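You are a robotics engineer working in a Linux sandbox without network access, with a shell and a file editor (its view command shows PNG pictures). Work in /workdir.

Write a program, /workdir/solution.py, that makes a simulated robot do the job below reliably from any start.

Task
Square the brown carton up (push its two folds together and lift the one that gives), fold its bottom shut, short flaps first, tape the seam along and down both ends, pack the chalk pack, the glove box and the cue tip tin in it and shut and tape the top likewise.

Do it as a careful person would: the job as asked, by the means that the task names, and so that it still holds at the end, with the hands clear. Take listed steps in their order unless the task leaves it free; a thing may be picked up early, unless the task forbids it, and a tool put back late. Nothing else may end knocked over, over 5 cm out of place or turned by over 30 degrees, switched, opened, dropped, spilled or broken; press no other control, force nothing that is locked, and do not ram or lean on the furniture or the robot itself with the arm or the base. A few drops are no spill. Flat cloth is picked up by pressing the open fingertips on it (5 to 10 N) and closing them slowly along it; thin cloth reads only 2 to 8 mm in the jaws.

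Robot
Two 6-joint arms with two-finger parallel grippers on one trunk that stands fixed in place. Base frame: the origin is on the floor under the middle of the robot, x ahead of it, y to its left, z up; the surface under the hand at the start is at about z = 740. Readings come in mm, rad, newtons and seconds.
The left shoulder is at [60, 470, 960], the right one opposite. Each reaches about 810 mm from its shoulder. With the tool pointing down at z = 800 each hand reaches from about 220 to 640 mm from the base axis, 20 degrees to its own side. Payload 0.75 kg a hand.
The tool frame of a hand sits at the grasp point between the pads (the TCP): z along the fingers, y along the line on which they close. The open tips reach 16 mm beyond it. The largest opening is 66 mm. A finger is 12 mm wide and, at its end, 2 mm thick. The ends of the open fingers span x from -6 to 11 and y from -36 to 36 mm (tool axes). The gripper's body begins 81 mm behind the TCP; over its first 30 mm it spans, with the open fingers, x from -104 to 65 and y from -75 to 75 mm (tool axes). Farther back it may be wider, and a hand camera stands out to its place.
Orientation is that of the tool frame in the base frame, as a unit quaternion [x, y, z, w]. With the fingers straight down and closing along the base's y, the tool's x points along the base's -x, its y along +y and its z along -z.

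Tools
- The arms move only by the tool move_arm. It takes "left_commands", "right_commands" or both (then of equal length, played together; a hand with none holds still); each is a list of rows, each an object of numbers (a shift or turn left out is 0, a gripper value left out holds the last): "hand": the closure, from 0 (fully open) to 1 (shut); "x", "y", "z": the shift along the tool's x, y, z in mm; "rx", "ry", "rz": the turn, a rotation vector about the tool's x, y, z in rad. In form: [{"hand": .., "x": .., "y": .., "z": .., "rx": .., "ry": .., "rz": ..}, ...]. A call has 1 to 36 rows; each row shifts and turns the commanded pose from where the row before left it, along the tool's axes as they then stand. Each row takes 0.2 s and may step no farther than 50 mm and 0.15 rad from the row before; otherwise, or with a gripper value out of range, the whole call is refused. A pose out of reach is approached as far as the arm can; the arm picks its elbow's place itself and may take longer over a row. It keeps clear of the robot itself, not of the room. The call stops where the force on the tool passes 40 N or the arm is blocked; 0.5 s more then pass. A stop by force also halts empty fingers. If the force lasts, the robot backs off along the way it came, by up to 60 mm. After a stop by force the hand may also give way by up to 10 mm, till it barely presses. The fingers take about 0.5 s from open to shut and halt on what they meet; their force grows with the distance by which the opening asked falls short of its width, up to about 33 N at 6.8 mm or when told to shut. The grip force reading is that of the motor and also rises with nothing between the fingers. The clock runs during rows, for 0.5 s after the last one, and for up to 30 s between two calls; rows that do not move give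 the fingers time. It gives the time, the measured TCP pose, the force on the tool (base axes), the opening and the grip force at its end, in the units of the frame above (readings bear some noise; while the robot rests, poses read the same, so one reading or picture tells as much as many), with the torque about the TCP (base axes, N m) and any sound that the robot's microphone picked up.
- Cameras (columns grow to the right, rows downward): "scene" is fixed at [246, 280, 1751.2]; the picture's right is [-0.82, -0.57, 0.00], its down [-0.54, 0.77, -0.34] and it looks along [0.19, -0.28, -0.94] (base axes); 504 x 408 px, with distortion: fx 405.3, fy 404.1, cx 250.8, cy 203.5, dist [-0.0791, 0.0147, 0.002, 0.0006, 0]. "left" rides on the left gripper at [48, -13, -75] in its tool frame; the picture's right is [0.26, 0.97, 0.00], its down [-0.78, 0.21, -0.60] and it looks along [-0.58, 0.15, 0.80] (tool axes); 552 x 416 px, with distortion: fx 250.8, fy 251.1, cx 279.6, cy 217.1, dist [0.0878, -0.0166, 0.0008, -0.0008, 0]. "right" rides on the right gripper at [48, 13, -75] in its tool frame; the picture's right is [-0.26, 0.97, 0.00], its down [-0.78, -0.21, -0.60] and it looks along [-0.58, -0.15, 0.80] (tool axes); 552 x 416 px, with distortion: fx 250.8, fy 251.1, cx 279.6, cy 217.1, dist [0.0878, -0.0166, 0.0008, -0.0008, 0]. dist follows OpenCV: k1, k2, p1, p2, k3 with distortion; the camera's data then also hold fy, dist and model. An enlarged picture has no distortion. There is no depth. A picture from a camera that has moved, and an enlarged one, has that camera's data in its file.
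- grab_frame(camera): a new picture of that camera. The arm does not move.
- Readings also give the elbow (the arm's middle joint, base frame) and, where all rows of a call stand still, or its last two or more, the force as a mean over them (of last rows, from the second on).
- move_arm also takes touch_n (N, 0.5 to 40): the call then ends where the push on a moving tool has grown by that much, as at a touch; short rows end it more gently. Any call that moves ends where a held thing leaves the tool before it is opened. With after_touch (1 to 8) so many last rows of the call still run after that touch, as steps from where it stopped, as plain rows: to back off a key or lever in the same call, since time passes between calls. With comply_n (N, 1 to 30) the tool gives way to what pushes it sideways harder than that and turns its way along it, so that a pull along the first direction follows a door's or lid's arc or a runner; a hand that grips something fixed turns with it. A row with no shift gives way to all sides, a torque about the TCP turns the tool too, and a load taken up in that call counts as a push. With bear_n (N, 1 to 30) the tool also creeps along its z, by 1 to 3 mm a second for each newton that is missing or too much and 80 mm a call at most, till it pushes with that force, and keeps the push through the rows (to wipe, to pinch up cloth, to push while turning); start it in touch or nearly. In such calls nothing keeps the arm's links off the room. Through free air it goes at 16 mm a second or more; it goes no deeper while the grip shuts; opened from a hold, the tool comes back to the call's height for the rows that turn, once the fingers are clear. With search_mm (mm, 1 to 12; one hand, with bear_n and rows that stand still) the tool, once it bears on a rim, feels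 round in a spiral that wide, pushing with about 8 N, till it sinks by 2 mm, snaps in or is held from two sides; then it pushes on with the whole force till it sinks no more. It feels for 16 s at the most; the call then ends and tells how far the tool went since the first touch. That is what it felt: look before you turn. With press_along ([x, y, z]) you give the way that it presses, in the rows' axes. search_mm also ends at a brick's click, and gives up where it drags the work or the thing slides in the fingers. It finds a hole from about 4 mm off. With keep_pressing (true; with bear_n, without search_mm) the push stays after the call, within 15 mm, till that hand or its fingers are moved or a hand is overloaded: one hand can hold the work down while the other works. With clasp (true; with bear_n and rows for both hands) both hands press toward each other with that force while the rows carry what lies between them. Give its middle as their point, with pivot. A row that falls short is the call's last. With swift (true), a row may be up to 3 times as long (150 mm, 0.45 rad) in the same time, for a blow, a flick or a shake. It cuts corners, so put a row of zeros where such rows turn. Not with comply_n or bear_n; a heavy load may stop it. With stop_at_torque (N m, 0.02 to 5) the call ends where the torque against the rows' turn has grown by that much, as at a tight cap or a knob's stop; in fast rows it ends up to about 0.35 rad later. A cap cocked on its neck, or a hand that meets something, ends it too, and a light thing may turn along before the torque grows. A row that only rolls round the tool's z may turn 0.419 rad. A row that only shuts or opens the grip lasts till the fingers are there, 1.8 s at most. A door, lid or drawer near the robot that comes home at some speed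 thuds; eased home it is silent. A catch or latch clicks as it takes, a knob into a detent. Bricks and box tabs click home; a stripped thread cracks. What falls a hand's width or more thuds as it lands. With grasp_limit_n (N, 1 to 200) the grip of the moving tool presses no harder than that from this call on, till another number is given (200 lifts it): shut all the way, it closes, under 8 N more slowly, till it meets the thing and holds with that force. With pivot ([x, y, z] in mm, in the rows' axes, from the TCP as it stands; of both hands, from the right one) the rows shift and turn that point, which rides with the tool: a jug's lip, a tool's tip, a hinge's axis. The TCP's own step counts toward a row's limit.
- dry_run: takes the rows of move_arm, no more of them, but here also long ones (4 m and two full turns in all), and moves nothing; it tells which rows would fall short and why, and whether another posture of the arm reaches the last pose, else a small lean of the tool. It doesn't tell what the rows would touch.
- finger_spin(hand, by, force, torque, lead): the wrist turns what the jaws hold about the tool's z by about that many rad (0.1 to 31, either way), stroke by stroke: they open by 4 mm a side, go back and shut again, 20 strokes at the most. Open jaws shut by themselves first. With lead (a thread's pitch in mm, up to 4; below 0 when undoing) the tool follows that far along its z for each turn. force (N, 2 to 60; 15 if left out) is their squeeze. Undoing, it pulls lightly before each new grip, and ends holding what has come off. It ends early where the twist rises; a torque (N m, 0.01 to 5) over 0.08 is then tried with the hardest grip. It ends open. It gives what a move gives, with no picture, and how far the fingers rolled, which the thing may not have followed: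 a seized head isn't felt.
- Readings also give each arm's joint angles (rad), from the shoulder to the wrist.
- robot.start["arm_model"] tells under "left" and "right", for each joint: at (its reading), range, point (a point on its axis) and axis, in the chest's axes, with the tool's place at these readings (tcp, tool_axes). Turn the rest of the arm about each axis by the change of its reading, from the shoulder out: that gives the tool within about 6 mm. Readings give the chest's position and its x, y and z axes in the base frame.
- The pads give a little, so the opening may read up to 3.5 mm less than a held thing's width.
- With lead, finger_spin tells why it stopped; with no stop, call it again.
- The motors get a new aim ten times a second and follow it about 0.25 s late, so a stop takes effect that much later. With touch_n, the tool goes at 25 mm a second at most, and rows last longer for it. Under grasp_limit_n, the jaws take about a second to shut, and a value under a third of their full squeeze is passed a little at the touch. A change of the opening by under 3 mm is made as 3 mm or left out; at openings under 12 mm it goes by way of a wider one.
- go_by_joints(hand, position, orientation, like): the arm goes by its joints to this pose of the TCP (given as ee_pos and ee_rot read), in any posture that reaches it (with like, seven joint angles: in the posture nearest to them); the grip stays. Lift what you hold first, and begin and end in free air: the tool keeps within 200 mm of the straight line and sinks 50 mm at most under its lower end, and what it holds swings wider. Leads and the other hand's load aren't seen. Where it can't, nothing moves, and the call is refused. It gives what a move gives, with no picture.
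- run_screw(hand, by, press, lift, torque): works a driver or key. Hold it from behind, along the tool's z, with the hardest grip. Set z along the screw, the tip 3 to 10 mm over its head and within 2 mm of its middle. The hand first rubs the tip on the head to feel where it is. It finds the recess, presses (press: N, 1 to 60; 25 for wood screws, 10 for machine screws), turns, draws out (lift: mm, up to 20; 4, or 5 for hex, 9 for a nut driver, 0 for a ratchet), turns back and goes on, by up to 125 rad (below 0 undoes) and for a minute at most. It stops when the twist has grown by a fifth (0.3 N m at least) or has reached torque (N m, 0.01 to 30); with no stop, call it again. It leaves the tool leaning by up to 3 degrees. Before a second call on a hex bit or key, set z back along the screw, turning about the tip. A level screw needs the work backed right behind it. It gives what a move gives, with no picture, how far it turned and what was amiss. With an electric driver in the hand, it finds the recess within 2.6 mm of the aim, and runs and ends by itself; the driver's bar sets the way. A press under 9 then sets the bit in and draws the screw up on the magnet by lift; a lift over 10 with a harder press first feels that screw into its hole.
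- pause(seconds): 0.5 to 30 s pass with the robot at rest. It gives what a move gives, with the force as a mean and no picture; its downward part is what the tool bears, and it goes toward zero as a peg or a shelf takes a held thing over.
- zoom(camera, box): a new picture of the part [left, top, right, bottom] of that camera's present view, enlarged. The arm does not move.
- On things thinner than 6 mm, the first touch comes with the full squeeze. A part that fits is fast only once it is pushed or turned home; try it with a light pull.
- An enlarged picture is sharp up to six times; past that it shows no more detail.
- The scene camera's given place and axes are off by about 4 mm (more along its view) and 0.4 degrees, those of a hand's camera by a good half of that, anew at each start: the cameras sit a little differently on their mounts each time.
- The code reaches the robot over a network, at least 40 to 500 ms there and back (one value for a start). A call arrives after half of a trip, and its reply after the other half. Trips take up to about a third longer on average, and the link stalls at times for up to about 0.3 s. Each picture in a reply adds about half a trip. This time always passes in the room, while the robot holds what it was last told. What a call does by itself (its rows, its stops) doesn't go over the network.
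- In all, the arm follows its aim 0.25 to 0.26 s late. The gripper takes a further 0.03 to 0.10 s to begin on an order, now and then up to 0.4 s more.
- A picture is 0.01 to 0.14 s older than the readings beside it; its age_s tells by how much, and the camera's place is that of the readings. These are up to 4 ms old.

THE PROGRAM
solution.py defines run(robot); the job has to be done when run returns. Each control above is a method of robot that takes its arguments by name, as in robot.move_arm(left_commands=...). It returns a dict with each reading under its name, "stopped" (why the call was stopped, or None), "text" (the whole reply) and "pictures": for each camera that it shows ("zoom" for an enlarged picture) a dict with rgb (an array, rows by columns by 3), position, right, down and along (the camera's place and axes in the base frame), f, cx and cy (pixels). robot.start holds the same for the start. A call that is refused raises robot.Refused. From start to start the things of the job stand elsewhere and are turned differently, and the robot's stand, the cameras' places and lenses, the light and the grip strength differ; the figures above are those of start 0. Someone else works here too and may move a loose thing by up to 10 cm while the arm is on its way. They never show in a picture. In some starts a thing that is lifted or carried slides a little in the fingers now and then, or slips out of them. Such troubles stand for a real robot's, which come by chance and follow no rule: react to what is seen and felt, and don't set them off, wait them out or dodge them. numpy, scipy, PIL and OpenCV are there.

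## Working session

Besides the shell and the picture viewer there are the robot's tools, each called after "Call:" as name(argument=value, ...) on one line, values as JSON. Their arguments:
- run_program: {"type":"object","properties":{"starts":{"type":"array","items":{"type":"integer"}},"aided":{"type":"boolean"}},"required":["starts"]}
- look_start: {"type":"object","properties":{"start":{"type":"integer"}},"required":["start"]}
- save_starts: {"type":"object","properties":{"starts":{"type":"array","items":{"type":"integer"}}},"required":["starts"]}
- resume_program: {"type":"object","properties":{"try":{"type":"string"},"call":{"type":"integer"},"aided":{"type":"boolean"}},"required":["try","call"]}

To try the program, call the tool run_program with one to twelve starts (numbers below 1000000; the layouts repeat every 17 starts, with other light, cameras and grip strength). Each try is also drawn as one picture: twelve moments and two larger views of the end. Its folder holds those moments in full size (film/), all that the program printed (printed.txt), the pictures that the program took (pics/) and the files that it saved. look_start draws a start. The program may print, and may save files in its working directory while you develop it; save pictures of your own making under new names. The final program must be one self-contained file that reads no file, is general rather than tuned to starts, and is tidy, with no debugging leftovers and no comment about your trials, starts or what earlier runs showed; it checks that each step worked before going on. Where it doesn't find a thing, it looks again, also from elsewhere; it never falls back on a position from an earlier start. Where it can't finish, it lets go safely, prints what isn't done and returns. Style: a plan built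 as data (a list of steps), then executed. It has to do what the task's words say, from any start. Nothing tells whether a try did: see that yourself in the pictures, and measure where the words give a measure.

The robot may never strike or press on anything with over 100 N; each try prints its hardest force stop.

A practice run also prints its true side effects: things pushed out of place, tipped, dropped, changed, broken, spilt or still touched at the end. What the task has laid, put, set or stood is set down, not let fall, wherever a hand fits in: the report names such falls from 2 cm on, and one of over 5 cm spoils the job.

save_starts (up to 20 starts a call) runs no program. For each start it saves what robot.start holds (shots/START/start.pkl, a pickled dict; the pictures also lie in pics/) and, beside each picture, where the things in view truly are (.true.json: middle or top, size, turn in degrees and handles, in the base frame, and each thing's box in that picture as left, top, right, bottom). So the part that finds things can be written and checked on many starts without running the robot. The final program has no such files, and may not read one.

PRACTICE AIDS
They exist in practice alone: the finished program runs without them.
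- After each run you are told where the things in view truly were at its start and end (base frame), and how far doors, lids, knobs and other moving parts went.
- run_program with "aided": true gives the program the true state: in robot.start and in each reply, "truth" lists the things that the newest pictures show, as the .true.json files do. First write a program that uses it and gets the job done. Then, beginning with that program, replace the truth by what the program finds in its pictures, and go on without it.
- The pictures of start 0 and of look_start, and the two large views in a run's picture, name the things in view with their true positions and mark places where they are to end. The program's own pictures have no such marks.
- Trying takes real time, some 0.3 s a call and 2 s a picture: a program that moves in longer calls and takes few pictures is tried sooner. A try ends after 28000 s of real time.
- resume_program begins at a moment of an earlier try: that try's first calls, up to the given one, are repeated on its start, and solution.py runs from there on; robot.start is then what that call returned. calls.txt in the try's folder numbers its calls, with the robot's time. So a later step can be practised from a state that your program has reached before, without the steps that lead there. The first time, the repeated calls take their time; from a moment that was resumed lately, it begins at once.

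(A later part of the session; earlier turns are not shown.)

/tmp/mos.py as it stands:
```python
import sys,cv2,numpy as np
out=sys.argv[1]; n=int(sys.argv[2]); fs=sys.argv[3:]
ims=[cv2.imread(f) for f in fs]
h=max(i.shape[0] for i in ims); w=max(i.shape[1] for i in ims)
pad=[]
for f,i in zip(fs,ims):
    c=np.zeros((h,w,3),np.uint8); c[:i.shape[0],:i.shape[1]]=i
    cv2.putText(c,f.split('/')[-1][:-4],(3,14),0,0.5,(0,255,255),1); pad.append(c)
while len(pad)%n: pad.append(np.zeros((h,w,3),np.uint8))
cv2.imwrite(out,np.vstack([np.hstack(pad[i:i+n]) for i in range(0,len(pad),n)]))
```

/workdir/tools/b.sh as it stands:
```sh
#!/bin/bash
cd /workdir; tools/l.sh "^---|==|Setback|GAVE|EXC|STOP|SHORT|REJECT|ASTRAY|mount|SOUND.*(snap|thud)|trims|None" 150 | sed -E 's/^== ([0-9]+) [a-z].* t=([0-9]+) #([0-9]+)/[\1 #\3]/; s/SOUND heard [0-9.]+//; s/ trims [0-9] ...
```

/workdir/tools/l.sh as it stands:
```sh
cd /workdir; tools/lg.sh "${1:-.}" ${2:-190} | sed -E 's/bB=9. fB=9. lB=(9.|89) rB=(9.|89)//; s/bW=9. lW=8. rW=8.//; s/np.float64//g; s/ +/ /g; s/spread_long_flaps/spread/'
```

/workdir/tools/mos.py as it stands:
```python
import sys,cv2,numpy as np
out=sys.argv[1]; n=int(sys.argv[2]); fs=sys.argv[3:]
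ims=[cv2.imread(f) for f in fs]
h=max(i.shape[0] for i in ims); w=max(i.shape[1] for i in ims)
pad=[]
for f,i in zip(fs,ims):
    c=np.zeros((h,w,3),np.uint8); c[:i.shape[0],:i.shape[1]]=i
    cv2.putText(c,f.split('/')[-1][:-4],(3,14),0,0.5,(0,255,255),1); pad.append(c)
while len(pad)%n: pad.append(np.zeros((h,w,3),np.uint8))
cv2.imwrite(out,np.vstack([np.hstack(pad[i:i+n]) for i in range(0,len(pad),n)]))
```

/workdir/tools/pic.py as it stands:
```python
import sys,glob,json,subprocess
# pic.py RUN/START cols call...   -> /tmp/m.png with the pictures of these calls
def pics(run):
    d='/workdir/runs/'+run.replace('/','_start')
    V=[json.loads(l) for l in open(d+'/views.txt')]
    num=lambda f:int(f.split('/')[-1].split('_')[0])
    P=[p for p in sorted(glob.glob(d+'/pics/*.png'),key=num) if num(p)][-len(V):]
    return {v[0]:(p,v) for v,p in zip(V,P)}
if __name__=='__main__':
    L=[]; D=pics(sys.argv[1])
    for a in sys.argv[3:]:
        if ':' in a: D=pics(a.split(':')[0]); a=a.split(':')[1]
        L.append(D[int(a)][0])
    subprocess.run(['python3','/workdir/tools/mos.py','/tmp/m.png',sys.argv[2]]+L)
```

Call:
run_program(starts=[4,5,9,10,11,13,14,19], aided=true)

```text
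start 4: the program ran to its end; ended at 900 s after 469 calls; force stops 0; side effects: none; picture: runs/079_start4/film.png
truly, at the start (base frame, mm): brown carton middle [424.0, -56.0, 742.0], turned -114.0 degrees; chalk pack middle [512.0, 155.0, 753.0], turned -159.0 degrees; brown carton inside top [383.0, -38.0, 818.0], turned -114.0 degrees; glove box middle [352.0, 291.0, 756.0], turned -149.0 degrees; cue tip tin middle [283.0, 110.0, 752.0], turned -2.0 degrees; brown carton back bottom flap middle [283.0, -158.0, 751.0], turned to 0.0 degrees (shut 90.0, open 0.0); brown carton back wall middle [365.0, -193.0, 751.0], turned to 178.0 degrees (shut 90.0, open 0.0); brown carton front bottom flap middle [343.0, -20.0, 742.0], turned to 0.0 degrees (shut 90.0, open 0.0); brown carton left bottom flap middle [361.0, 10.0, 748.0], turned to 0.0 degrees (shut 90.0, open 0.0); brown carton left wall middle [438.0, -24.0, 748.0], turned to 2.0 degrees (shut 90.0, open 0.0); brown carton back top flap middle [446.0, -229.0, 751.0], turned to 0.0 degrees (shut 90.0, open 0.0); brown carton front top flap middle [506.0, -91.0, 742.0], turned to 0.0 degrees (shut 90.0, open 0.0); brown carton left top flap middle [516.0, -58.0, 748.0], turned to 0.0 degrees (shut 90.0, open 0.0); leaflet middle [731.0, -142.0, 873.0], turned -88.0 degrees; red tape gun middle [483.0, -450.0, 769.0], turned 1.0 degrees
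truly, at the end (base frame, mm): brown carton middle [364.0, -35.0, 792.0], turned 6.0 degrees; brown carton back top flap middle [382.0, -149.0, 843.0], turned to 90.2 degrees (shut 90.0, open 0.0); brown carton left top flap middle [301.0, -117.0, 839.0], turned to 90.0 degrees (shut 90.0, open 0.0); brown carton front top flap middle [368.0, -73.0, 843.0], turned to 90.3 degrees (shut 90.0, open 0.0); brown carton back wall middle [386.0, -187.0, 792.0], turned to 92.3 degrees (shut 90.0, open 0.0); brown carton right top flap middle [448.0, -105.0, 839.0], turned to 90.3 degrees (shut 90.0, open 0.0); brown carton left wall middle [264.0, -122.0, 792.0], turned to 87.7 degrees (shut 90.0, open 0.0); brown carton right wall middle [486.0, -100.0, 792.0], turned to 87.7 degrees (shut 90.0, open 0.0)
truly, parts that move: brown carton back bottom flap turns from 90 (shut) to 0 (open) degrees: 0 at the start, 0 to 90.3 on the way, 90 at the end; brown carton back wall turns from 90 (shut) to 0 (open) degrees: 178 at the start, 45 to 178 on the way, 92.3 at the end; brown carton front bottom flap turns from 90 (shut) to 0 (open) degrees: 0 at the start, -1.8 to 90.3 on the way, 90 at the end; brown carton left bottom flap turns from 90 (shut) to 0 (open) degrees: 0 at the start, 0 to 150.4 on the way, 89.7 at the end; brown carton left wall turns from 90 (shut) to 0 (open) degrees: 2 at the start, 2 to 135 on the way, 87.7 at the end; brown carton back top flap turns from 90 (shut) to 0 (open) degrees: 0 at the start, -49 to 90.3 on the way, 90.2 at the end; brown carton front top flap turns from 90 (shut) to 0 (open) degrees: 0 at the start, -52 to 90.3 on the way, 90.3 at the end; brown carton left top flap turns from 90 (shut) to 0 (open) degrees: 0 at the start,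 0 to 150.8 on the way, 90 at the end

start 5: the program ran to its end; ended at 1004 s after 482 calls; force stops 0; side effects: none; picture: runs/079_start5/film.png
truly, at the start (base frame, mm): brown carton middle [424.0, -86.0, 742.0], turned -88.0 degrees; chalk pack middle [672.0, 221.0, 753.0], turned -28.0 degrees; brown carton inside top [380.0, -88.0, 818.0], turned -88.0 degrees; glove box middle [469.0, 90.0, 756.0], turned 34.0 degrees; cue tip tin middle [347.0, 236.0, 752.0], turned -24.0 degrees; brown carton back bottom flap middle [342.0, -240.0, 751.0], turned to 0.0 degrees (shut 90.0, open 0.0); brown carton back wall middle [431.0, -236.0, 751.0], turned to 178.0 degrees (shut 90.0, open 0.0); brown carton right bottom flap middle [347.0, -275.0, 744.0], turned to -0.0 degrees (shut 90.0, open 0.0); brown carton right wall middle [432.0, -271.0, 744.0], turned to 2.0 degrees (shut 90.0, open 0.0); brown carton front bottom flap middle [335.0, -90.0, 742.0], turned to 0.0 degrees (shut 90.0, open 0.0); brown carton left bottom flap middle [338.0, -55.0, 748.0], turned to 0.0 degrees (shut 90.0, open 0.0); brown carton left wall middle [423.0, -51.0, 748.0], turned to 2.0 degrees (shut 90.0, open 0.0); brown carton back top flap middle [519.0, -232.0, 751.0], turned to 0.0 degrees (shut 90.0, open 0.0); brown carton right top flap middle [517.0, -268.0, 744.0], turned to -0.0 degrees (shut 90.0, open 0.0); brown carton front top flap middle [513.0, -83.0, 742.0], turned to 0.0 degrees (shut 90.0, open 0.0); brown carton left top flap middle [508.0, -48.0, 748.0], turned to 0.0 degrees (shut 90.0, open 0.0)
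truly, at the end (base frame, mm): brown carton middle [370.0, -33.0, 792.0], turned 6.0 degrees; brown carton back top flap middle [389.0, -147.0, 843.0], turned to 90.3 degrees (shut 90.0, open 0.0); brown carton left top flap middle [308.0, -116.0, 839.0], turned to 90.1 degrees (shut 90.0, open 0.0); brown carton front top flap middle [374.0, -71.0, 843.0], turned to 90.3 degrees (shut 90.0, open 0.0); brown carton back wall middle [393.0, -185.0, 792.0], turned to 92.6 degrees (shut 90.0, open 0.0); brown carton right top flap middle [455.0, -103.0, 839.0], turned to 90.0 degrees (shut 90.0, open 0.0); brown carton left wall middle [271.0, -122.0, 792.0], turned to 87.4 degrees (shut 90.0, open 0.0); brown carton back bottom flap middle [389.0, -147.0, 742.0], turned to 90.0 degrees (shut 90.0, open 0.0); brown carton right wall middle [493.0, -97.0, 792.0], turned to 87.4 degrees (shut 90.0, open 0.0)
truly, parts that move: brown carton back bottom flap turns from 90 (shut) to 0 (open) degrees: 0 at the start, 0 to 90.3 on the way, 90 at the end; brown carton back wall turns from 90 (shut) to 0 (open) degrees: 178 at the start, 45 to 178 on the way, 92.6 at the end; brown carton right bottom flap turns from 90 (shut) to 0 (open) degrees: -0 at the start, -0 to 150 on the way, 89.7 at the end; brown carton right wall turns from 90 (shut) to 0 (open) degrees: 2 at the start, 2 to 135 on the way, 87.4 at the end; brown carton front bottom flap turns from 90 (shut) to 0 (open) degrees: 0 at the start, -1.8 to 90.3 on the way, 90 at the end; brown carton left bottom flap turns from 90 (shut) to 0 (open) degrees: 0 at the start, 0 to 149.8 on the way, 89.7 at the end; brown carton left wall turns from 90 (shut) to 0 (open) degrees: 2 at the start, 2 to 135 on the way,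 87.4 at the end; brown carton back top flap turns from 90 (shut) to 0 (open) degrees: 0 at the start, -47.8 to 90.3 on the way, 90.3 at the end

start 9: the program ran to its end; ended at 215 s after 146 calls; force stops 2, the hardest at 40 N; side effects: none; picture: runs/079_start9/film.png
truly, at the start (base frame, mm): brown carton middle [419.0, -29.0, 742.0], turned -76.0 degrees; chalk pack middle [553.0, 288.0, 753.0], turned -11.0 degrees; brown carton inside top [376.0, -40.0, 818.0], turned -76.0 degrees; glove box middle [359.0, 341.0, 756.0], turned 113.0 degrees; cue tip tin middle [397.0, 142.0, 752.0], turned -5.0 degrees; brown carton left bottom flap middle [328.0, -16.0, 748.0], turned to 0.0 degrees (shut 90.0, open 0.0); brown carton front bottom flap middle [333.0, -51.0, 742.0], turned to 0.0 degrees (shut 90.0, open 0.0); brown carton back bottom flap middle [370.0, -196.0, 751.0], turned to 0.0 degrees (shut 90.0, open 0.0); brown carton left wall middle [410.0, 5.0, 748.0], turned to 2.0 degrees (shut 90.0, open 0.0); brown carton back wall middle [456.0, -174.0, 751.0], turned to 178.0 degrees (shut 90.0, open 0.0); brown carton left top flap middle [493.0, 26.0, 748.0], turned to 0.0 degrees (shut 90.0, open 0.0); brown carton front top flap middle [505.0, -7.0, 742.0], turned to 0.0 degrees (shut 90.0, open 0.0); brown carton back top flap middle [542.0, -153.0, 751.0], turned to 0.0 degrees (shut 90.0, open 0.0)
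truly, at the end (base frame, mm): brown carton middle [419.0, -46.0, 742.0], turned -74.0 degrees; chalk pack middle [553.0, 288.0, 753.0], turned -11.0 degrees; brown carton inside top [377.0, -59.0, 818.0], turned -74.0 degrees; glove box middle [359.0, 341.0, 756.0], turned 113.0 degrees; cue tip tin middle [405.0, 220.0, 752.0], turned 10.0 degrees; red tape gun middle [524.0, -350.0, 769.0], turned -9.0 degrees; brown carton left wall middle [410.0, -13.0, 748.0], turned to 2.0 degrees (shut 90.0, open 0.0); brown carton left top flap middle [491.0, 11.0, 748.0], turned to 0.0 degrees (shut 90.0, open 0.0); brown carton left bottom flap middle [328.0, -36.0, 748.0], turned to 0.0 degrees (shut 90.0, open 0.0); brown carton right wall middle [471.0, -224.0, 744.0], turned to 2.0 degrees (shut 90.0, open 0.0); brown carton right top flap middle [553.0, -200.0, 744.0], turned to -0.0 degrees (shut 90.0, open 0.0); brown carton front top flap middle [505.0, -21.0, 742.0], turned to 0.0 degrees (shut 90.0, open 0.0); brown carton back wall middle [461.0, -190.0, 751.0], turned to 178.0 degrees (shut 90.0, open 0.0); brown carton front bottom flap middle [334.0, -71.0, 742.0], turned to 0.0 degrees (shut 90.0, open 0.0); brown carton back top flap middle [547.0, -165.0, 751.0], turned to 0.0 degrees (shut 90.0, open 0.0); brown carton back bottom flap middle [376.0, -215.0, 751.0], turned to 0.0 degrees (shut 90.0, open 0.0)
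truly, parts that move: brown carton left bottom flap turns from 90 (shut) to 0 (open) degrees: 0 at the start, 0 to 0 on the way, 0 at the end; brown carton front bottom flap turns from 90 (shut) to 0 (open) degrees: 0 at the start, 0 to 0 on the way, 0 at the end; brown carton back bottom flap turns from 90 (shut) to 0 (open) degrees: 0 at the start, 0 to 0 on the way, 0 at the end; brown carton left wall turns from 90 (shut) to 0 (open) degrees: 2 at the start, 2 to 2 on the way, 2 at the end; brown carton back wall turns from 90 (shut) to 0 (open) degrees: 178 at the start, 178 to 178 on the way, 178 at the end; brown carton left top flap turns from 90 (shut) to 0 (open) degrees: 0 at the start, 0 to 0 on the way, 0 at the end; brown carton front top flap turns from 90 (shut) to 0 (open) degrees: 0 at the start, 0 to 0 on the way, 0 at the end; brown carton back top flap turns from 90 (shut) to 0 (open) degrees: 0 at the start, 0 to 0 on the way, 0 at the end

start 10: the program ran to its end; ended at 254 s after 154 calls; force stops 0; side effects: carton right is still touched; picture: runs/079_start10/film.png
truly, at the start (base frame, mm): chalk pack middle [542.0, 228.0, 753.0], turned -133.0 degrees; brown carton inside top [287.0, -62.0, 818.0], turned -79.0 degrees; glove box middle [420.0, 133.0, 756.0], turned 118.0 degrees; cue tip tin middle [294.0, 215.0, 752.0], turned -159.0 degrees; brown carton back wall middle [360.0, -200.0, 751.0], turned to 178.0 degrees (shut 90.0, open 0.0); brown carton back bottom flap middle [273.0, -217.0, 751.0], turned to 0.0 degrees (shut 90.0, open 0.0); brown carton left wall middle [323.0, -18.0, 748.0], turned to 2.0 degrees (shut 90.0, open 0.0); brown carton front bottom flap middle [243.0, -70.0, 742.0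], turned to 0.0 degrees (shut 90.0, open 0.0); brown carton back top flap middle [447.0, -182.0, 751.0], turned to 0.0 degrees (shut 90.0, open 0.0); brown carton left bottom flap middle [240.0, -35.0, 748.0], turned to 0.0 degrees (shut 90.0, open 0.0); brown carton front top flap middle [417.0, -35.0, 742.0], turned to 0.0 degrees (shut 90.0, open 0.0); brown carton left top flap middle [407.0, -2.0, 748.0], turned to 0.0 degrees (shut 90.0, open 0.0); red tape gun middle [450.0, -455.0, 769.0], turned 19.0 degrees
truly, at the end (base frame, mm): brown carton middle [415.0, -314.0, 960.0], turned -56.0 degrees; chalk pack middle [542.0, 228.0, 753.0], turned -133.0 degrees; glove box middle [410.0, 215.0, 756.0], turned 89.0 degrees; cue tip tin middle [294.0, 215.0, 752.0], turned -159.0 degrees; brown carton right wall middle [363.0, -279.0, 1098.0], turned to 74.1 degrees (shut 90.0, open 0.0); brown carton back wall middle [300.0, -227.0, 1014.0], turned to 105.9 degrees (shut 90.0, open 0.0); brown carton right bottom flap middle [311.0, -346.0, 1096.0], turned to 0.0 degrees (shut 90.0, open 0.0); brown carton right top flap middle [416.0, -212.0, 1101.0], turned to 0.0 degrees (shut 90.0, open 0.0); brown carton back bottom flap middle [245.0, -296.0, 1011.0], turned to -0.4 degrees (shut 90.0, open 0.0); brown carton back top flap middle [355.0, -157.0, 1016.0], turned to 0.0 degrees (shut 90.0, open 0.0); brown carton front bottom flap middle [360.0, -384.0, 958.0], turned to 0.3 degrees (shut 90.0, open 0.0); brown carton front top flap middle [469.0, -244.0, 963.0], turned to 0.4 degrees (shut 90.0, open 0.0); brown carton left top flap middle [404.0, -195.0, 878.0], turned to -0.0 degrees (shut 90.0, open 0.0)
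truly, parts that move: brown carton back wall turns from 90 (shut) to 0 (open) degrees: 178 at the start, 45 to 178 on the way, 105.9 at the end; brown carton back bottom flap turns from 90 (shut) to 0 (open) degrees: 0 at the start, -0.4 to 0 on the way, -0.4 at the end; brown carton left wall turns from 90 (shut) to 0 (open) degrees: 2 at the start, 2 to 135 on the way, 74.1 at the end; brown carton front bottom flap turns from 90 (shut) to 0 (open) degrees: 0 at the start, 0 to 0.3 on the way, 0.3 at the end; brown carton back top flap turns from 90 (shut) to 0 (open) degrees: 0 at the start, 0 to 0 on the way, 0 at the end; brown carton left bottom flap turns from 90 (shut) to 0 (open) degrees: 0 at the start, 0 to 2.1 on the way, 0 at the end; brown carton front top flap turns from 90 (shut) to 0 (open) degrees: 0 at the start, 0 to 0.4 on the way, 0.4 at the end; brown carton left top flap turns from 90 (shut) to 0 (open) degrees: 0 at the start, 0 to 0 on the way, -0 at the end

start 11: the program ran to its end; ended at 241 s after 165 calls; force stops 2, the hardest at 41 N; side effects: none; picture: runs/079_start11/film.png
truly, at the start (base frame, mm): brown carton middle [427.0, -50.0, 742.0], turned -80.0 degrees; chalk pack middle [603.0, 145.0, 753.0], turned 176.0 degrees; brown carton inside top [383.0, -57.0, 818.0], turned -80.0 degrees; glove box middle [424.0, 163.0, 756.0], turned -155.0 degrees; cue tip tin middle [281.0, 214.0, 752.0], turned 167.0 degrees; brown carton back bottom flap middle [364.0, -212.0, 751.0], turned to 0.0 degrees (shut 90.0, open 0.0); brown carton front bottom flap middle [339.0, -64.0, 742.0], turned to 0.0 degrees (shut 90.0, open 0.0); brown carton left bottom flap middle [337.0, -29.0, 748.0], turned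 to 0.0 degrees (shut 90.0, open 0.0); brown carton left wall middle [421.0, -15.0, 748.0], turned to 2.0 degrees (shut 90.0, open 0.0); brown carton right bottom flap middle [374.0, -246.0, 744.0], turned to -0.0 degrees (shut 90.0, open 0.0); brown carton back wall middle [452.0, -198.0, 751.0], turned to 178.0 degrees (shut 90.0, open 0.0); brown carton right wall middle [458.0, -232.0, 744.0], turned to 2.0 degrees (shut 90.0, open 0.0); brown carton left top flap middle [505.0, -1.0, 748.0], turned to 0.0 degrees (shut 90.0, open 0.0); brown carton back top flap middle [539.0, -183.0, 751.0], turned to 0.0 degrees (shut 90.0, open 0.0); brown carton front top flap middle [515.0, -35.0, 742.0], turned to 0.0 degrees (shut 90.0, open 0.0); red tape gun middle [449.0, -411.0, 769.0], turned -9.0 degrees
truly, at the end (base frame, mm): brown carton middle [428.0, -77.0, 742.0], turned -78.0 degrees; chalk pack middle [509.0, 305.0, 753.0], turned -180.0 degrees; brown carton inside top [384.0, -86.0, 818.0], turned -78.0 degrees; glove box middle [424.0, 215.0, 756.0], turned 180.0 degrees; cue tip tin middle [281.0, 214.0, 752.0], turned 167.0 degrees; red tape gun middle [451.0, -400.0, 769.0], turned -23.0 degrees; brown carton left wall middle [420.0, -43.0, 748.0], turned to 2.0 degrees (shut 90.0, open 0.0); brown carton left top flap middle [503.0, -25.0, 748.0], turned to 0.0 degrees (shut 90.0, open 0.0); brown carton left bottom flap middle [337.0, -60.0, 748.0], turned to 0.0 degrees (shut 90.0, open 0.0); brown carton right wall middle [466.0, -258.0, 744.0], turned to 2.0 degrees (shut 90.0, open 0.0); brown carton back wall middle [459.0, -224.0, 751.0], turned to 178.0 degrees (shut 90.0, open 0.0); brown carton right bottom flap middle [383.0, -276.0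, 744.0], turned to -0.0 degrees (shut 90.0, open 0.0); brown carton front top flap middle [514.0, -59.0, 742.0], turned to 0.0 degrees (shut 90.0, open 0.0); brown carton front bottom flap middle [341.0, -96.0, 742.0], turned to 0.0 degrees (shut 90.0, open 0.0); brown carton back top flap middle [545.0, -206.0, 751.0], turned to 0.0 degrees (shut 90.0, open 0.0); brown carton back bottom flap middle [372.0, -242.0, 751.0], turned to 0.0 degrees (shut 90.0, open 0.0)
truly, parts that move: brown carton back bottom flap turns from 90 (shut) to 0 (open) degrees: 0 at the start, 0 to 0 on the way, 0 at the end; brown carton front bottom flap turns from 90 (shut) to 0 (open) degrees: 0 at the start, 0 to 0 on the way, 0 at the end; brown carton left bottom flap turns from 90 (shut) to 0 (open) degrees: 0 at the start, 0 to 0 on the way, 0 at the end; brown carton left wall turns from 90 (shut) to 0 (open) degrees: 2 at the start, 2 to 2 on the way, 2 at the end; brown carton right bottom flap turns from 90 (shut) to 0 (open) degrees: -0 at the start, -0 to -0 on the way, -0 at the end; brown carton back wall turns from 90 (shut) to 0 (open) degrees: 178 at the start, 178 to 178 on the way, 178 at the end; brown carton right wall turns from 90 (shut) to 0 (open) degrees: 2 at the start, 2 to 2 on the way, 2 at the end; brown carton left top flap turns from 90 (shut) to 0 (open) degrees: 0 at the start, 0 to 0 on the way, 0 at the end

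start 13: the program ran to its end; ended at 896 s after 481 calls; force stops 0; side effects: none; picture: runs/079_start13/film.png
truly, at the start (base frame, mm): brown carton middle [455.0, -55.0, 742.0], turned -90.0 degrees; chalk pack middle [620.0, 269.0, 753.0], turned -163.0 degrees; brown carton inside top [410.0, -55.0, 818.0], turned -90.0 degrees; glove box middle [552.0, 107.0, 756.0], turned 0.0 degrees; cue tip tin middle [470.0, 214.0, 752.0], turned 68.0 degrees; brown carton front bottom flap middle [366.0, -55.0, 742.0], turned to 0.0 degrees (shut 90.0, open 0.0); brown carton left bottom flap middle [370.0, -20.0, 748.0], turned to 0.0 degrees (shut 90.0, open 0.0); brown carton back bottom flap middle [366.0, -205.0, 751.0], turned to 0.0 degrees (shut 90.0, open 0.0); brown carton left wall middle [455.0, -20.0, 748.0], turned to 2.0 degrees (shut 90.0, open 0.0); brown carton back wall middle [455.0, -205.0, 751.0], turned to 178.0 degrees (shut 90.0, open 0.0); brown carton left top flap middle [540.0, -20.0, 748.0], turned to 0.0 degrees (shut 90.0, open 0.0); brown carton front top flap middle [544.0, -55.0, 742.0], turned to 0.0 degrees (shut 90.0, open 0.0); brown carton back top flap middle [544.0, -205.0, 751.0], turned to 0.0 degrees (shut 90.0, open 0.0)
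truly, at the end (base frame, mm): brown carton middle [368.0, -38.0, 792.0], turned 6.0 degrees; glove box middle [408.0, -93.0, 763.0], turned 97.0 degrees; cue tip tin middle [327.0, -87.0, 759.0], turned -135.0 degrees; red tape gun middle [426.0, -540.0, 767.0], turned 106.0 degrees; brown carton front top flap middle [371.0, -68.0, 866.0], turned to 52.9 degrees (shut 90.0, open 0.0); brown carton left top flap middle [306.0, -120.0, 839.0], turned to 90.3 degrees (shut 90.0, open 0.0); brown carton back top flap middle [387.0, -159.0, 866.0], turned to 52.8 degrees (shut 90.0, open 0.0); brown carton right top flap middle [453.0, -107.0, 840.0], turned to 89.1 degrees (shut 90.0, open 0.0)
truly, parts that move: brown carton front bottom flap turns from 90 (shut) to 0 (open) degrees: 0 at the start, -1.7 to 90.3 on the way, 90 at the end; brown carton left bottom flap turns from 90 (shut) to 0 (open) degrees: 0 at the start, 0 to 150.3 on the way, 89.7 at the end; brown carton back bottom flap turns from 90 (shut) to 0 (open) degrees: 0 at the start, 0 to 90.3 on the way, 90 at the end; brown carton left wall turns from 90 (shut) to 0 (open) degrees: 2 at the start, 2 to 135 on the way, 87.6 at the end; brown carton back wall turns from 90 (shut) to 0 (open) degrees: 178 at the start, 45 to 178 on the way, 92.4 at the end; brown carton left top flap turns from 90 (shut) to 0 (open) degrees: 0 at the start, 0 to 151.5 on the way, 90.3 at the end; brown carton front top flap turns from 90 (shut) to 0 (open) degrees: 0 at the start, -54.1 to 90.3 on the way, 52.9 at the end; brown carton back top flap turns from 90 (shut) to 0 (open) degrees: 0 at the start, -52.2 to 90.3 on the way, 52.8 at the end

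start 14: the program ran to its end; ended at 235 s after 170 calls; force stops 0; side effects: carton right is still touched; picture: runs/079_start14/film.png
truly, at the start (base frame, mm): brown carton middle [351.0, -79.0, 742.0], turned -67.0 degrees; chalk pack middle [354.0, 232.0, 753.0], turned -168.0 degrees; brown carton inside top [310.0, -96.0, 818.0], turned -67.0 degrees; glove box middle [481.0, 130.0, 756.0], turned 114.0 degrees; cue tip tin middle [527.0, -5.0, 752.0], turned 6.0 degrees; brown carton front bottom flap middle [269.0, -113.0, 742.0], turned to 0.0 degrees (shut 90.0, open 0.0); brown carton left bottom flap middle [260.0, -79.0, 748.0], turned to 0.0 degrees (shut 90.0, open 0.0); brown carton left wall middle [338.0, -47.0, 748.0], turned to 2.0 degrees (shut 90.0, open 0.0); brown carton back wall middle [409.0, -218.0, 751.0], turned to 178.0 degrees (shut 90.0, open 0.0); brown carton back bottom flap middle [327.0, -252.0, 751.0], turned to 0.0 degrees (shut 90.0, open 0.0); brown carton left top flap middle [416.0, -14.0, 748.0], turned to 0.0 degrees (shut 90.0, open 0.0); brown carton front top flap middle [434.0, -45.0, 742.0], turned to 0.0 degrees (shut 90.0, open 0.0); brown carton right bottom flap middle [344.0, -283.0, 744.0], turned to -0.0 degrees (shut 90.0, open 0.0); brown carton right wall middle [423.0, -250.0, 744.0], turned to 2.0 degrees (shut 90.0, open 0.0); brown carton back top flap middle [491.0, -184.0, 751.0], turned to 0.0 degrees (shut 90.0, open 0.0); brown carton right top flap middle [501.0, -218.0, 744.0], turned to -0.0 degrees (shut 90.0, open 0.0)
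truly, at the end (base frame, mm): brown carton middle [424.0, -234.0, 950.0], turned -66.0 degrees; chalk pack middle [354.0, 232.0, 753.0], turned -168.0 degrees; brown carton inside top [336.0, -249.0, 953.0], turned -66.0 degrees; glove box middle [495.0, 217.0, 756.0], turned 120.0 degrees; cue tip tin middle [527.0, 337.0, 752.0], turned -9.0 degrees; brown carton right wall middle [364.0, -228.0, 1091.0], turned to 71.7 degrees (shut 90.0, open 0.0); brown carton back wall middle [290.0, -190.0, 1012.0], turned to 108.3 degrees (shut 90.0, open 0.0); brown carton right top flap middle [394.0, -149.0, 1100.0], turned to 0.0 degrees (shut 90.0, open 0.0); brown carton right bottom flap middle [334.0, -307.0, 1082.0], turned to 0.0 degrees (shut 90.0, open 0.0); brown carton back top flap middle [322.0, -108.0, 1021.0], turned to 0.0 degrees (shut 90.0, open 0.0); brown carton back bottom flap middle [258.0, -272.0, 1002.0], turned to -1.2 degrees (shut 90.0, open 0.0); brown carton front top flap middle [455.0, -151.0, 959.0], turned to 0.1 degrees (shut 90.0, open 0.0); brown carton front bottom flap middle [392.0, -316.0, 940.0], turned to 0.5 degrees (shut 90.0, open 0.0); brown carton left wall middle [349.0, -196.0, 870.0], turned to 71.7 degrees (shut 90.0, open 0.0); brown carton left top flap middle [379.0, -117.0, 879.0], turned to -0.0 degrees (shut 90.0, open 0.0); brown carton left bottom flap middle [320.0, -275.0, 862.0], turned to 1.3 degrees (shut 90.0, open 0.0)
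truly, parts that move: brown carton front bottom flap turns from 90 (shut) to 0 (open) degrees: 0 at the start, 0 to 0.5 on the way, 0.5 at the end; brown carton left bottom flap turns from 90 (shut) to 0 (open) degrees: 0 at the start, 0 to 4.2 on the way, 1.3 at the end; brown carton left wall turns from 90 (shut) to 0 (open) degrees: 2 at the start, 2 to 135 on the way, 71.7 at the end; brown carton back wall turns from 90 (shut) to 0 (open) degrees: 178 at the start, 45 to 178 on the way, 108.3 at the end; brown carton back bottom flap turns from 90 (shut) to 0 (open) degrees: 0 at the start, -1.4 to 0 on the way, -1.2 at the end; brown carton left top flap turns from 90 (shut) to 0 (open) degrees: 0 at the start, 0 to 0 on the way, -0 at the end; brown carton front top flap turns from 90 (shut) to 0 (open) degrees: 0 at the start, 0 to 0.1 on the way, 0.1 at the end; brown carton right bottom flap turns from 90 (shut) to 0 (open) degrees: -0 at the start, -0 to -0 on the way, 0 at the end

start 19: the program ran to its end; ended at 256 s after 158 calls; force stops 0; side effects: carton right is still touched; picture: runs/079_start19/film.png
truly, at the start (base frame, mm): brown carton middle [438.0, -87.0, 742.0], turned -85.0 degrees; chalk pack middle [570.0, 246.0, 753.0], turned 94.0 degrees; brown carton inside top [394.0, -91.0, 818.0], turned -85.0 degrees; glove box middle [458.0, 222.0, 756.0], turned 12.0 degrees; cue tip tin middle [424.0, 88.0, 752.0], turned 31.0 degrees; brown carton left wall middle [435.0, -52.0, 748.0], turned to 2.0 degrees (shut 90.0, open 0.0); brown carton left bottom flap middle [351.0, -60.0, 748.0], turned to 0.0 degrees (shut 90.0, open 0.0); brown carton front bottom flap middle [350.0, -95.0, 742.0], turned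 to 0.0 degrees (shut 90.0, open 0.0); brown carton left top flap middle [520.0, -45.0, 748.0], turned to 0.0 degrees (shut 90.0, open 0.0); brown carton back bottom flap middle [363.0, -245.0, 751.0], turned to 0.0 degrees (shut 90.0, open 0.0); brown carton front top flap middle [527.0, -79.0, 742.0], turned to 0.0 degrees (shut 90.0, open 0.0); brown carton right bottom flap middle [370.0, -279.0, 744.0], turned to -0.0 degrees (shut 90.0, open 0.0); brown carton back wall middle [452.0, -237.0, 751.0], turned to 178.0 degrees (shut 90.0, open 0.0); brown carton right wall middle [455.0, -272.0, 744.0], turned to 2.0 degrees (shut 90.0, open 0.0); brown carton back top flap middle [540.0, -229.0, 751.0], turned to 0.0 degrees (shut 90.0, open 0.0)
truly, at the end (base frame, mm): brown carton middle [437.0, -256.0, 970.0], turned -94.0 degrees; chalk pack middle [570.0, 246.0, 753.0], turned 94.0 degrees; brown carton inside top [348.0, -254.0, 969.0], turned -94.0 degrees; glove box middle [458.0, 222.0, 756.0], turned 12.0 degrees; cue tip tin middle [338.0, 220.0, 752.0], turned 46.0 degrees; brown carton right wall middle [372.0, -246.0, 1107.0], turned to 73.6 degrees (shut 90.0, open 0.0); brown carton back wall middle [310.0, -190.0, 1025.0], turned to 106.4 degrees (shut 90.0, open 0.0); brown carton right top flap middle [416.0, -175.0, 1123.0], turned to 0.0 degrees (shut 90.0, open 0.0); brown carton right bottom flap middle [328.0, -317.0, 1092.0], turned to 0.0 degrees (shut 90.0, open 0.0); brown carton back top flap middle [355.0, -115.0, 1042.0], turned to 0.0 degrees (shut 90.0, open 0.0); brown carton back bottom flap middle [264.0, -264.0, 1009.0], turned to 0.0 degrees (shut 90.0, open 0.0); brown carton front top flap middle [482.0, -181.0, 987.0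], turned to 0.6 degrees (shut 90.0, open 0.0); brown carton front bottom flap middle [391.0, -330.0, 954.0], turned to 0.4 degrees (shut 90.0, open 0.0); brown carton left wall middle [374.0, -199.0, 888.0], turned to 73.6 degrees (shut 90.0, open 0.0); brown carton left top flap middle [418.0, -128.0, 904.0], turned to -0.0 degrees (shut 90.0, open 0.0); brown carton left bottom flap middle [331.0, -270.0, 873.0], turned to 0.0 degrees (shut 90.0, open 0.0)
truly, parts that move: brown carton left wall turns from 90 (shut) to 0 (open) degrees: 2 at the start, 2 to 135 on the way, 73.6 at the end; brown carton left bottom flap turns from 90 (shut) to 0 (open) degrees: 0 at the start, 0 to 0 on the way, 0 at the end; brown carton front bottom flap turns from 90 (shut) to 0 (open) degrees: 0 at the start, 0 to 0.4 on the way, 0.4 at the end; brown carton left top flap turns from 90 (shut) to 0 (open) degrees: 0 at the start, 0 to 0 on the way, -0 at the end; brown carton back bottom flap turns from 90 (shut) to 0 (open) degrees: 0 at the start, 0 to 0 on the way, 0 at the end; brown carton front top flap turns from 90 (shut) to 0 (open) degrees: 0 at the start, 0 to 0.6 on the way, 0.6 at the end; brown carton right bottom flap turns from 90 (shut) to 0 (open) degrees: -0 at the start, -0 to -0 on the way, 0 at the end; brown carton back wall turns from 90 (shut) to 0 (open) degrees: 178 at the start, 45 to 178 on the way, 106.4 at the end
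```

```bash
cd /workdir && tools/b.sh
```

```text
20:16:56 
--- runs/079_start10 [0 #0] 
carton #4 [335.9 -50.3 11.7 2 0 0 0 0 ] n230 s0.98 d3.1 err None bW=178 res 0.24 [1 #81] [2 #100] 
carton #122 [431.4 -205.5 73.7 41.8 0 0 0 0 ] n40 s0.85 d4.4 REJECT err [-4.6 37.5 48.7] bW=109 lW=71 rW=71 
carton #126 [466.1 -219.3 89 51.3 0 0 0 0 ] n16 s0.57 d3.9 REJECT err [-5.9 37.7 53 ] bW=110 lW=70 rW=70 
carton #130 [460.8 -186.9 71.3 116.4 0 0 0 0 ] n55 s0.67 d4.0 REJECT err [42.8 21.1 46.3] bW=109 lW=71 rW=71 
Setback while trying to square the carton up: the carton is not to be seen as it should be 
carton #134 [435.6 -197.1 73.6 89.8 0 0 0 0 ] n44 s0.76 d3.0 REJECT err [0.6 41.9 49.6] bW=109 lW=71 rW=71 
carton #138 [461.8 -223 87.7 55 0 0 0 0 ] n18 s0.62 d3.9 REJECT err [-10.2 35 51.7] bW=110 lW=70 rW=70 
Setback while trying to square the carton up: the left arm cannot reach [288 -140 813] 
carton #146 [467.7 -318.2 53.2 58.4 0 0 0 0 ] n21 s0.39 d3.8 REJECT err [16.7 31.8 39.2] bW=108 lW=72 rW=72 
carton #150 [491.1 -343.6 65.1 81.2 0 0 0 0 ] n23 s0.51 d3.9 REJECT err [4.1 17.4 28.1] bW=109 lW=71 rW=71 
carton #154 [500.2 -400.8 48.5 70.5 0 0 0 0 ] n48 s0.76 d3.9 REJECT err [85.2 -85.8 15.5] bW=106 lW=74 rW=74 
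Setback while trying to square the carton up: the carton is not to be seen as it should be GAVE UP 
--- runs/079_start11 [0 #0] res 0.20 [1 #81] [2 #116] 
Setback while trying to square the carton up: the carton has been moved 
STOP 210.0 stopped in row 10 (right hand): the force on the tool passed its limit at 41 N (the readings are from after the stop); the commanded pose 
Setback while trying to square the carton up: a move was stopped: stopped in row 10 (right hand): the force on the tool passed its limit at 41 N (the 
carton #157 [489.3 -61.3 14.8 2 0 0 0 0 ] n22 s0.61 d9.7 REJECT err [61.3 15.7 2.8] bW=178 lW=2 rW=2 
STOP 234.3 stopped in row 10 (right hand): the force on the tool passed its limit at 40 N (the readings are from after the stop); the commanded pose 
Setback while trying to square the carton up: a move was stopped: stopped in row 10 (right hand): the force on the tool passed its limit at 40 N (the GAVE UP 
--- runs/079_start13 [0 #0] res 0.18 [1 #80] [2 #99] [3 #121] [4 #135] [5 #149] [6 #176] mount droop 81 n30 s0.79 d1.0 op 21.8 snap [7 #209] thud 
STOP 448.1 stopped in row 16 (right hand): the held thing left the tool; the commanded pose is now the measured one 
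Setback while trying to put the tape gun back: a move was stopped: stopped in row 16 (right hand): the held thing left the tool; the commanded pose is tape gun #215 None n0 s0.00 d10.0 err None [426.0, -540.0, 767.0] tape gun #218 None n0 s0.00 d10.0 err None [426.0, -540.0, 767.0] tape gun #221 None n0 s0.00 d10.0 err None [426.0, -540.0, 767.0] tape gun #224 None n0 s0.00 d10.0 err None [426.0, -540.0, 767.0] tape gun #227 None n23 s0.77 d5.9 err None [426.0, -540.0, 767.0] 
Setback while trying to put the tape gun back: not to be seen: tape gun [8 #227] [9 #243] [10 #261] [11 #289] 
ASTRAY left #312 [-1.4 -0.6 -13.8] 1.4 [-60 42 51 13 86 85] [12 #313] 
ASTRAY left #341 [-0.5 -0.9 -13 ] 1.5 [-60 42 50 13 86 85] [13 #342] [14 #367] [15 #395] [16 #422] tape gun #428 None n4 s0.67 d7.9 err None [426.0, -540.0, 767.0] tape gun #431 None n1 s1.00 d10.0 err None [426.0, -540.0, 767.0] tape gun #434 None n0 s0.00 d10.0 err None [426.0, -540.0, 767.0] tape gun #437 None n8 s0.57 d9.0 err None [426.0, -540.0, 767.0] tape gun #440 None n38 s0.95 d2.9 err None [426.0, -540.0, 767.0] 
Setback while trying to tape the top: not to be seen: tape gun tape gun #448 None n1 s0.33 d9.6 err None [426.0, -540.0, 767.0] tape gun #451 None n1 s1.00 d10.0 err None [426.0, -540.0, 767.0] tape gun #454 None n0 s0.00 d10.0 err None [426.0, -540.0, 767.0] tape gun #457 None n8 s0.62 d8.0 err None [426.0, -540.0, 767.0] tape gun #460 None n30 s0.86 d3.2 err None [426.0, -540.0, 767.0] 
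Setback while trying to tape the top: not to be seen: tape gun tape gun #468 None n5 s0.71 d7.9 err None [426.0, -540.0, 767.0] tape gun #471 None n2 s1.00 d8.0 err None [426.0, -540.0, 767.0] tape gun #474 None n0 s0.00 d10.0 err None [426.0, -540.0, 767.0] tape gun #477 None n8 s0.57 d8.8 err None [426.0, -540.0, 767.0] tape gun #480 None n22 s0.81 d5.7 err None [426.0, -540.0, 767.0] 
Setback while trying to tape the top: not to be seen: tape gun GAVE UP 
--- runs/079_start14 [0 #0] res 0.32 [1 #81] [2 #116] 
carton #138 [494 -215 63.2 79 0 0 0 0 ] n3 s0.43 d7.6 REJECT err [47 52 42.2] bB=-1 lB=1 bW=109 lW=71 rW=71 
carton #142 [497.1 -148.6 26.6 57.6 0 0 0 0 ] n12 s0.52 d3.9 REJECT err [16.1 130.4 -9.4] bB=-1 lB=1 bW=110 lW=70 rW=70 
carton #146 [502.6 -231.9 59.6 84.4 0 0 0 0 ] n16 s0.84 d4.7 REJECT err [77.6 3.1 37.6] bB=-1 lB=1 bW=108 lW=72 rW=72 
Setback while trying to square the carton up: the carton is not to be seen as it should be 
carton #150 [474.7 -183.6 39.6 71.6 0 0 0 0 ] n5 s0.56 d6.6 REJECT err [28.7 81.4 16.6] bB=-1 lB=1 bW=108 lW=72 rW=72 
carton #154 [485.2 -145.2 28.5 53.1 0 0 0 0 ] n8 s0.57 d3.5 REJECT err [6.2 134.8 -9.5] bB=-1 lB=1 bW=109 lW=71 rW=71 
carton #158 [476.4 -219.7 58 74.9 0 0 0 0 ] n7 s0.64 d7.2 REJECT err [52.4 16.3 36 ] bB=-1 lB=1 bW=108 lW=72 rW=72 
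Setback while trying to square the carton up: the carton is not to be seen as it should be 
carton #162 [466.2 -167 37.6 65.8 0 0 0 0 ] n7 s0.44 d3.7 REJECT err [20.2 98 14.6] bB=-1 lB=1 bW=108 lW=72 rW=72 
carton #166 [487.6 -143 28.6 52.6 0 0 0 0 ] n11 s0.38 d3.7 REJECT err [5.6 136 -9.4] bB=-1 lB=1 bW=109 lW=71 rW=71 
carton #170 [502.6 -227.5 58.1 84 0 0 0 0 ] n20 s0.83 d4.8 REJECT err [78.6 6.5 34.1] bB=-1 lB=1 bW=108 lW=72 rW=72 
Setback while trying to square the carton up: the carton is not to be seen as it should be GAVE UP 
--- runs/079_start19 [0 #0] res 0.20 [1 #80] [2 #99] 
carton #107 [510.2 -77.4 5.1 2 0 0 0 0 ] n34 s0.94 d10.0 REJECT err [72.2 9.6 0.1] bW=178 lW=2 rW=2 
carton #126 [575.6 -238.7 10 134.9 0 0 0 0 ] n11 s0.33 d3.5 REJECT err [105.6 56.3 12 ] bW=107 lW=73 rW=73 
carton #130 [654.3 -280.4 15.8 146.2 0 0 0 0 ] n11 s0.61 d6.6 REJECT err [142.3 25.6 -4.2] bW=108 lW=72 rW=72 
carton #134 [513.1 -363.9 48.3 66.3 0 0 0 0 ] n33 s0.48 d3.8 REJECT err [80.1 -113.9 50.3] bW=107 lW=73 rW=73 
Setback while trying to square the carton up: the carton is not to be seen as it should be 
carton #138 [567.5 -228.2 9.1 133.1 0 0 0 0 ] n13 s0.41 d3.4 REJECT err [100.5 63.8 8.1] bW=106 lW=74 rW=74 
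carton #142 [628.3 -245.1 14.4 139.2 0 0 0 0 ] n15 s0.58 d5.6 REJECT err [118.3 60.9 -7.6] bW=107 lW=73 rW=73 
carton #146 [522.7 -370.8 47.7 71.8 0 0 0 0 ] n38 s0.53 d3.7 REJECT err [85.7 -114.8 52.7] bW=107 lW=73 rW=73 
Setback while trying to square the carton up: the carton is not to be seen as it should be 
carton #150 [578.1 -246.1 10.1 134.8 0 0 0 0 ] n9 s0.28 d4.1 REJECT err [107.1 49.9 11.1] bW=107 lW=73 rW=73 
carton #154 [622.6 -243.6 13.4 139 0 0 0 0 ] n8 s0.42 d6.2 REJECT err [110.6 62.4 -7.6] bW=108 lW=72 rW=72 
carton #158 [533.1 -364.1 44.3 67 0 0 0 0 ] n44 s0.55 d3.7 REJECT err [96.1 -108.1 49.3] bW=106 lW=74 rW=74 
Setback while trying to square the carton up: the carton is not to be seen as it should be GAVE UP 
--- runs/079_start4 [0 #0] res 0.20 [1 #82] [2 #117] [3 #139] [4 #154] [5 #168] [6 #195] mount droop 76 n31 s0.86 d1.6 op 21.6 rip, snap [7 #228] [8 #237] [9 #253] [10 #271] [11 #285] [12 #309] [13 #338] [14 #363] [15 #391] [16 #418] mount droop 73 n30 s0.71 d1.4 op 21.6 rip, snap [17 #451] [18 #460] [19 #468] == end t=899 #469 
--- runs/079_start5 [0 #0] res 0.22 [1 #80] [2 #115] 
carton #123 [492.1 -83.3 2 2 0 0 0 0 ] n35 s0.85 d4.5 REJECT err [68.1 2.7 -0 ] bW=178 lW=2 rW=2 [3 #142] [4 #156] [5 #170] [6 #197] mount droop 73 n18 s0.60 d1.6 op 21.8 snap [7 #229] [8 #237] [9 #253] 
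carton #261 [332.4 -112.8 0.7 92.5 90 90 90 90 ] n43 s0.98 d0.9 REJECT err [1.7 -0.6 -0.3] ft=1 [10 #276] [11 #295] [12 #319] [13 #348] [14 #373] [15 #401] 
carton #421 [378 -114.2 5.7 86.9 -26 84 -26.8 84 ] n44 s0.96 d1.4 REJECT err [2 1.1 -0.3] bt=-25 ft=-27 lt=90 rt=89 bW=93 lW= [16 #433] mount droop 74 n28 s0.70 d1.4 op 21.8 snap [17 #465] [18 #473] [19 #481] == end t=1004 #482 
--- runs/079_start9 [0 #0] res 0.17 [1 #81] glove box #100 None n0 s0.00 d10.0 err None [359.0, 341.0, 756.0] [2 #103] 
Setback while trying to square the carton up: the carton has been moved 
STOP 191.4 stopped in row 8 (right hand): the force on the tool passed its limit at 40 N (the readings are from after the stop); the commanded pose i 
Setback while trying to square the carton up: a move was stopped: stopped in row 8 (right hand): the force on the tool passed its limit at 40 N (the r 
STOP 208.9 stopped in row 8 (right hand): the force on the tool passed its limit at 40 N (the readings are from after the stop); the commanded pose i 
Setback while trying to square the carton up: a move was stopped: stopped in row 8 (right hand): the force on the tool passed its limit at 40 N (the r GAVE UP 
```

```bash
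cd /workdir && sed -n '/^== 2 /,$p' runs/079_start19/log.txt | head -8 | cut -c1-140; sed -n '107,126p' runs/079_start19/calls.txt | tr '\n' ';'; ls runs/079_start19/film; python3 tools/pic.py 079/19 3 124 125 126 079/9:109 110 111
```

```text
== 2 square the carton up t=164 #99
  carton #103 [440.5 -90.3   4.9   2.    0.    0.    0.    0. ] n386 s1.00 d0.7  err [ 2.5 -3.3 -0.1]  bW=178 lW=2 rW=2
  carton #107 [510.2 -77.4   5.1   2.    0.    0.    0.    0. ] n34 s0.94 d10.0 REJECT err [72.2  9.6  0.1]  bW=178 lW=2 rW=2
  carton #111 [440.3 -90.4   4.9   2.    0.    0.    0.    0. ] n386 s1.00 d0.7  err [ 2.3 -3.4 -0.1]  bW=178 lW=2 rW=2
  carton #126 [ 575.6 -238.7   10.   134.9    0.     0.     0.     0. ] n11 s0.33 d3.5 REJECT err [105.6  56.3  12. ]  bW=107 lW=73 rW=73
  carton #130 [ 654.3 -280.4   15.8  146.2    0.     0.     0.     0. ] n11 s0.61 d6.6 REJECT err [142.3  25.6  -4.2]  bW=108 lW=72 rW=72
  carton #134 [ 513.1 -363.9   48.3   66.3    0.     0.     0.     0. ] n33 s0.48 d3.8 REJECT err [  80.1 -113.9   50.3]  bW=107 lW=73 rW=73
Setback while trying to square the carton up: the carton is not to be seen as it should be
107 172.9 s grab_frame;108 176.4 s move_arm;109 176.6 s zoom;110 177.0 s grab_frame;111 177.4 s grab_frame;112 180.9 s move_arm;113 183.6 s move_arm;114 185.2 s move_arm;115 186.6 s move_arm;116 188.6 s move_arm;117 192.6 s move_arm;118 196.3 s move_arm;119 199.2 s move_arm;120 202.8 s move_arm;121 223.6 s pause;122 227.7 s move_arm;123 230.9 s move_arm;124 231.1 s zoom;125 231.5 s grab_frame;126 231.9 s grab_frame;00_0s.png
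01_12s.png
02_29s.png
03_51s.png
04_74s.png
05_95s.png
06_107s.png
07_129s.png
08_152s.png
09_181s.png
10_224s.png
11_256s.png
```

View /tmp/m.png

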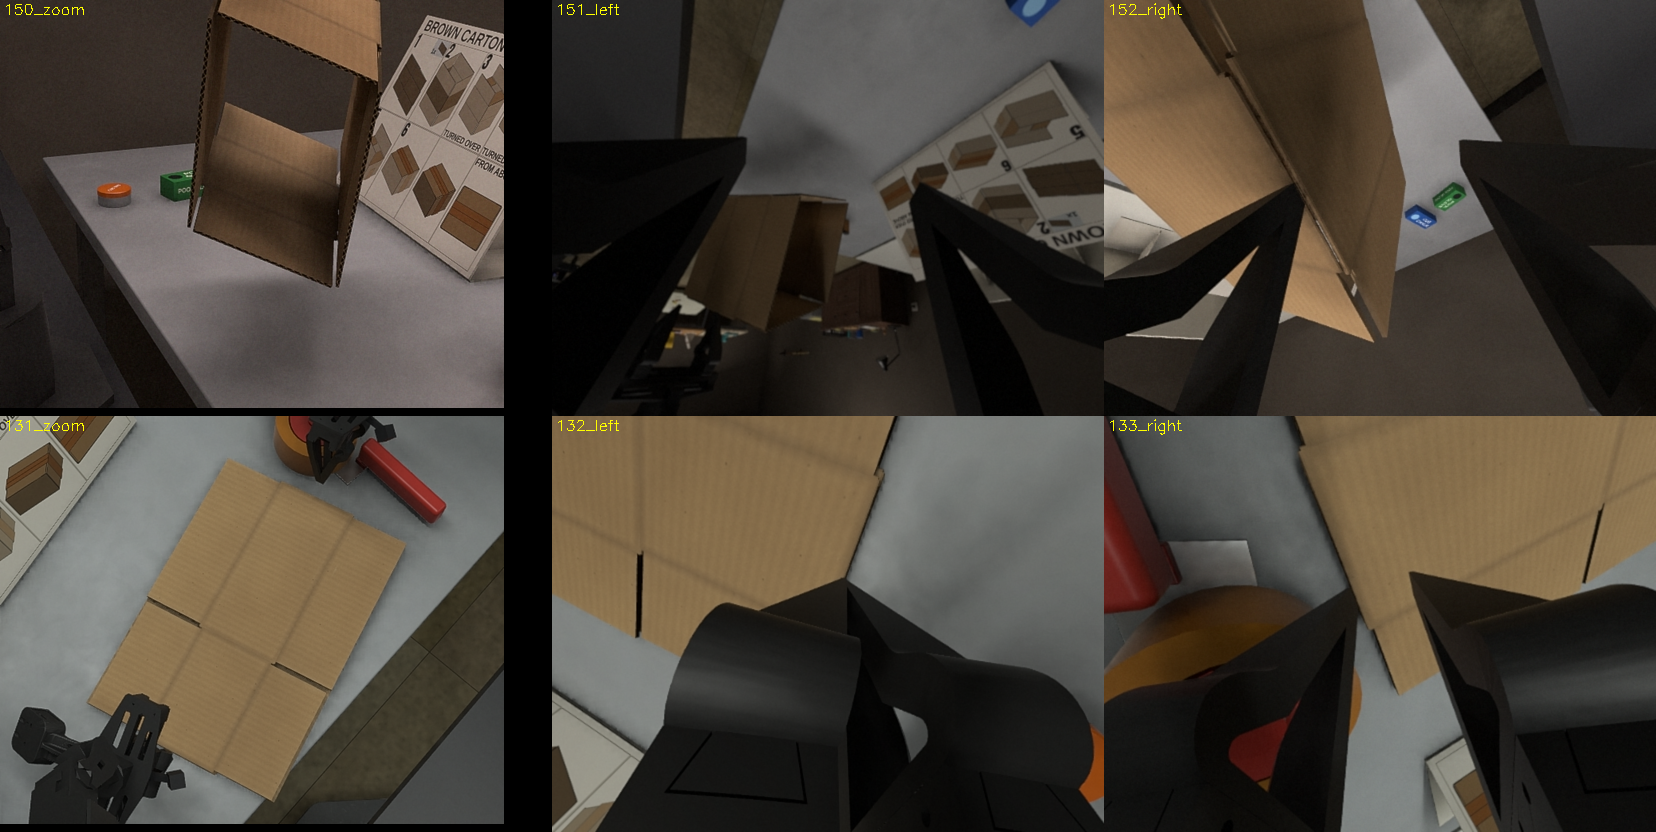

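```bash
cd /workdir && ls runs/079_start10/film runs/079_start14/film runs/079_start13/film| tr '\n' ' '; grep -B3 -A2 pause runs/079_start10/calls.txt | head -6 | tr '\n' ';'; grep -B3 -A2 pause runs/079_start14/calls.txt | tr '\n' ';'; python3 tools/mos.py /tmp/m.png 2 runs/079_start19/film/10_224s.png runs/079_start10/film/09*.png
```

```text
runs/079_start10/film: 00_0s.png 01_9s.png 02_31s.png 03_55s.png 04_72s.png 05_88s.png 06_108s.png 07_129s.png 08_145s.png 09_176s.png 10_221s.png 11_254s.png  runs/079_start13/film: 00_0s.png 01_30s.png 02_58s.png 03_94s.png 04_140s.png 05_187s.png 06_260s.png 07_367s.png 08_517s.png 09_686s.png 10_768s.png 11_896s.png  runs/079_start14/film: 00_0s.png 01_10s.png 02_30s.png 03_49s.png 04_71s.png 05_90s.png 06_102s.png 07_116s.png 08_138s.png 09_166s.png 10_212s.png 11_235s.png 114 193.5 s move_arm;115 196.3 s move_arm;116 199.8 s move_arm;117 220.6 s pause;118 224.8 s move_arm;119 228.6 s move_arm;130 185.2 s move_arm;131 187.8 s move_arm;132 191.1 s move_arm;133 211.7 s pause;134 215.7 s move_arm;135 219.6 s move_arm;
```

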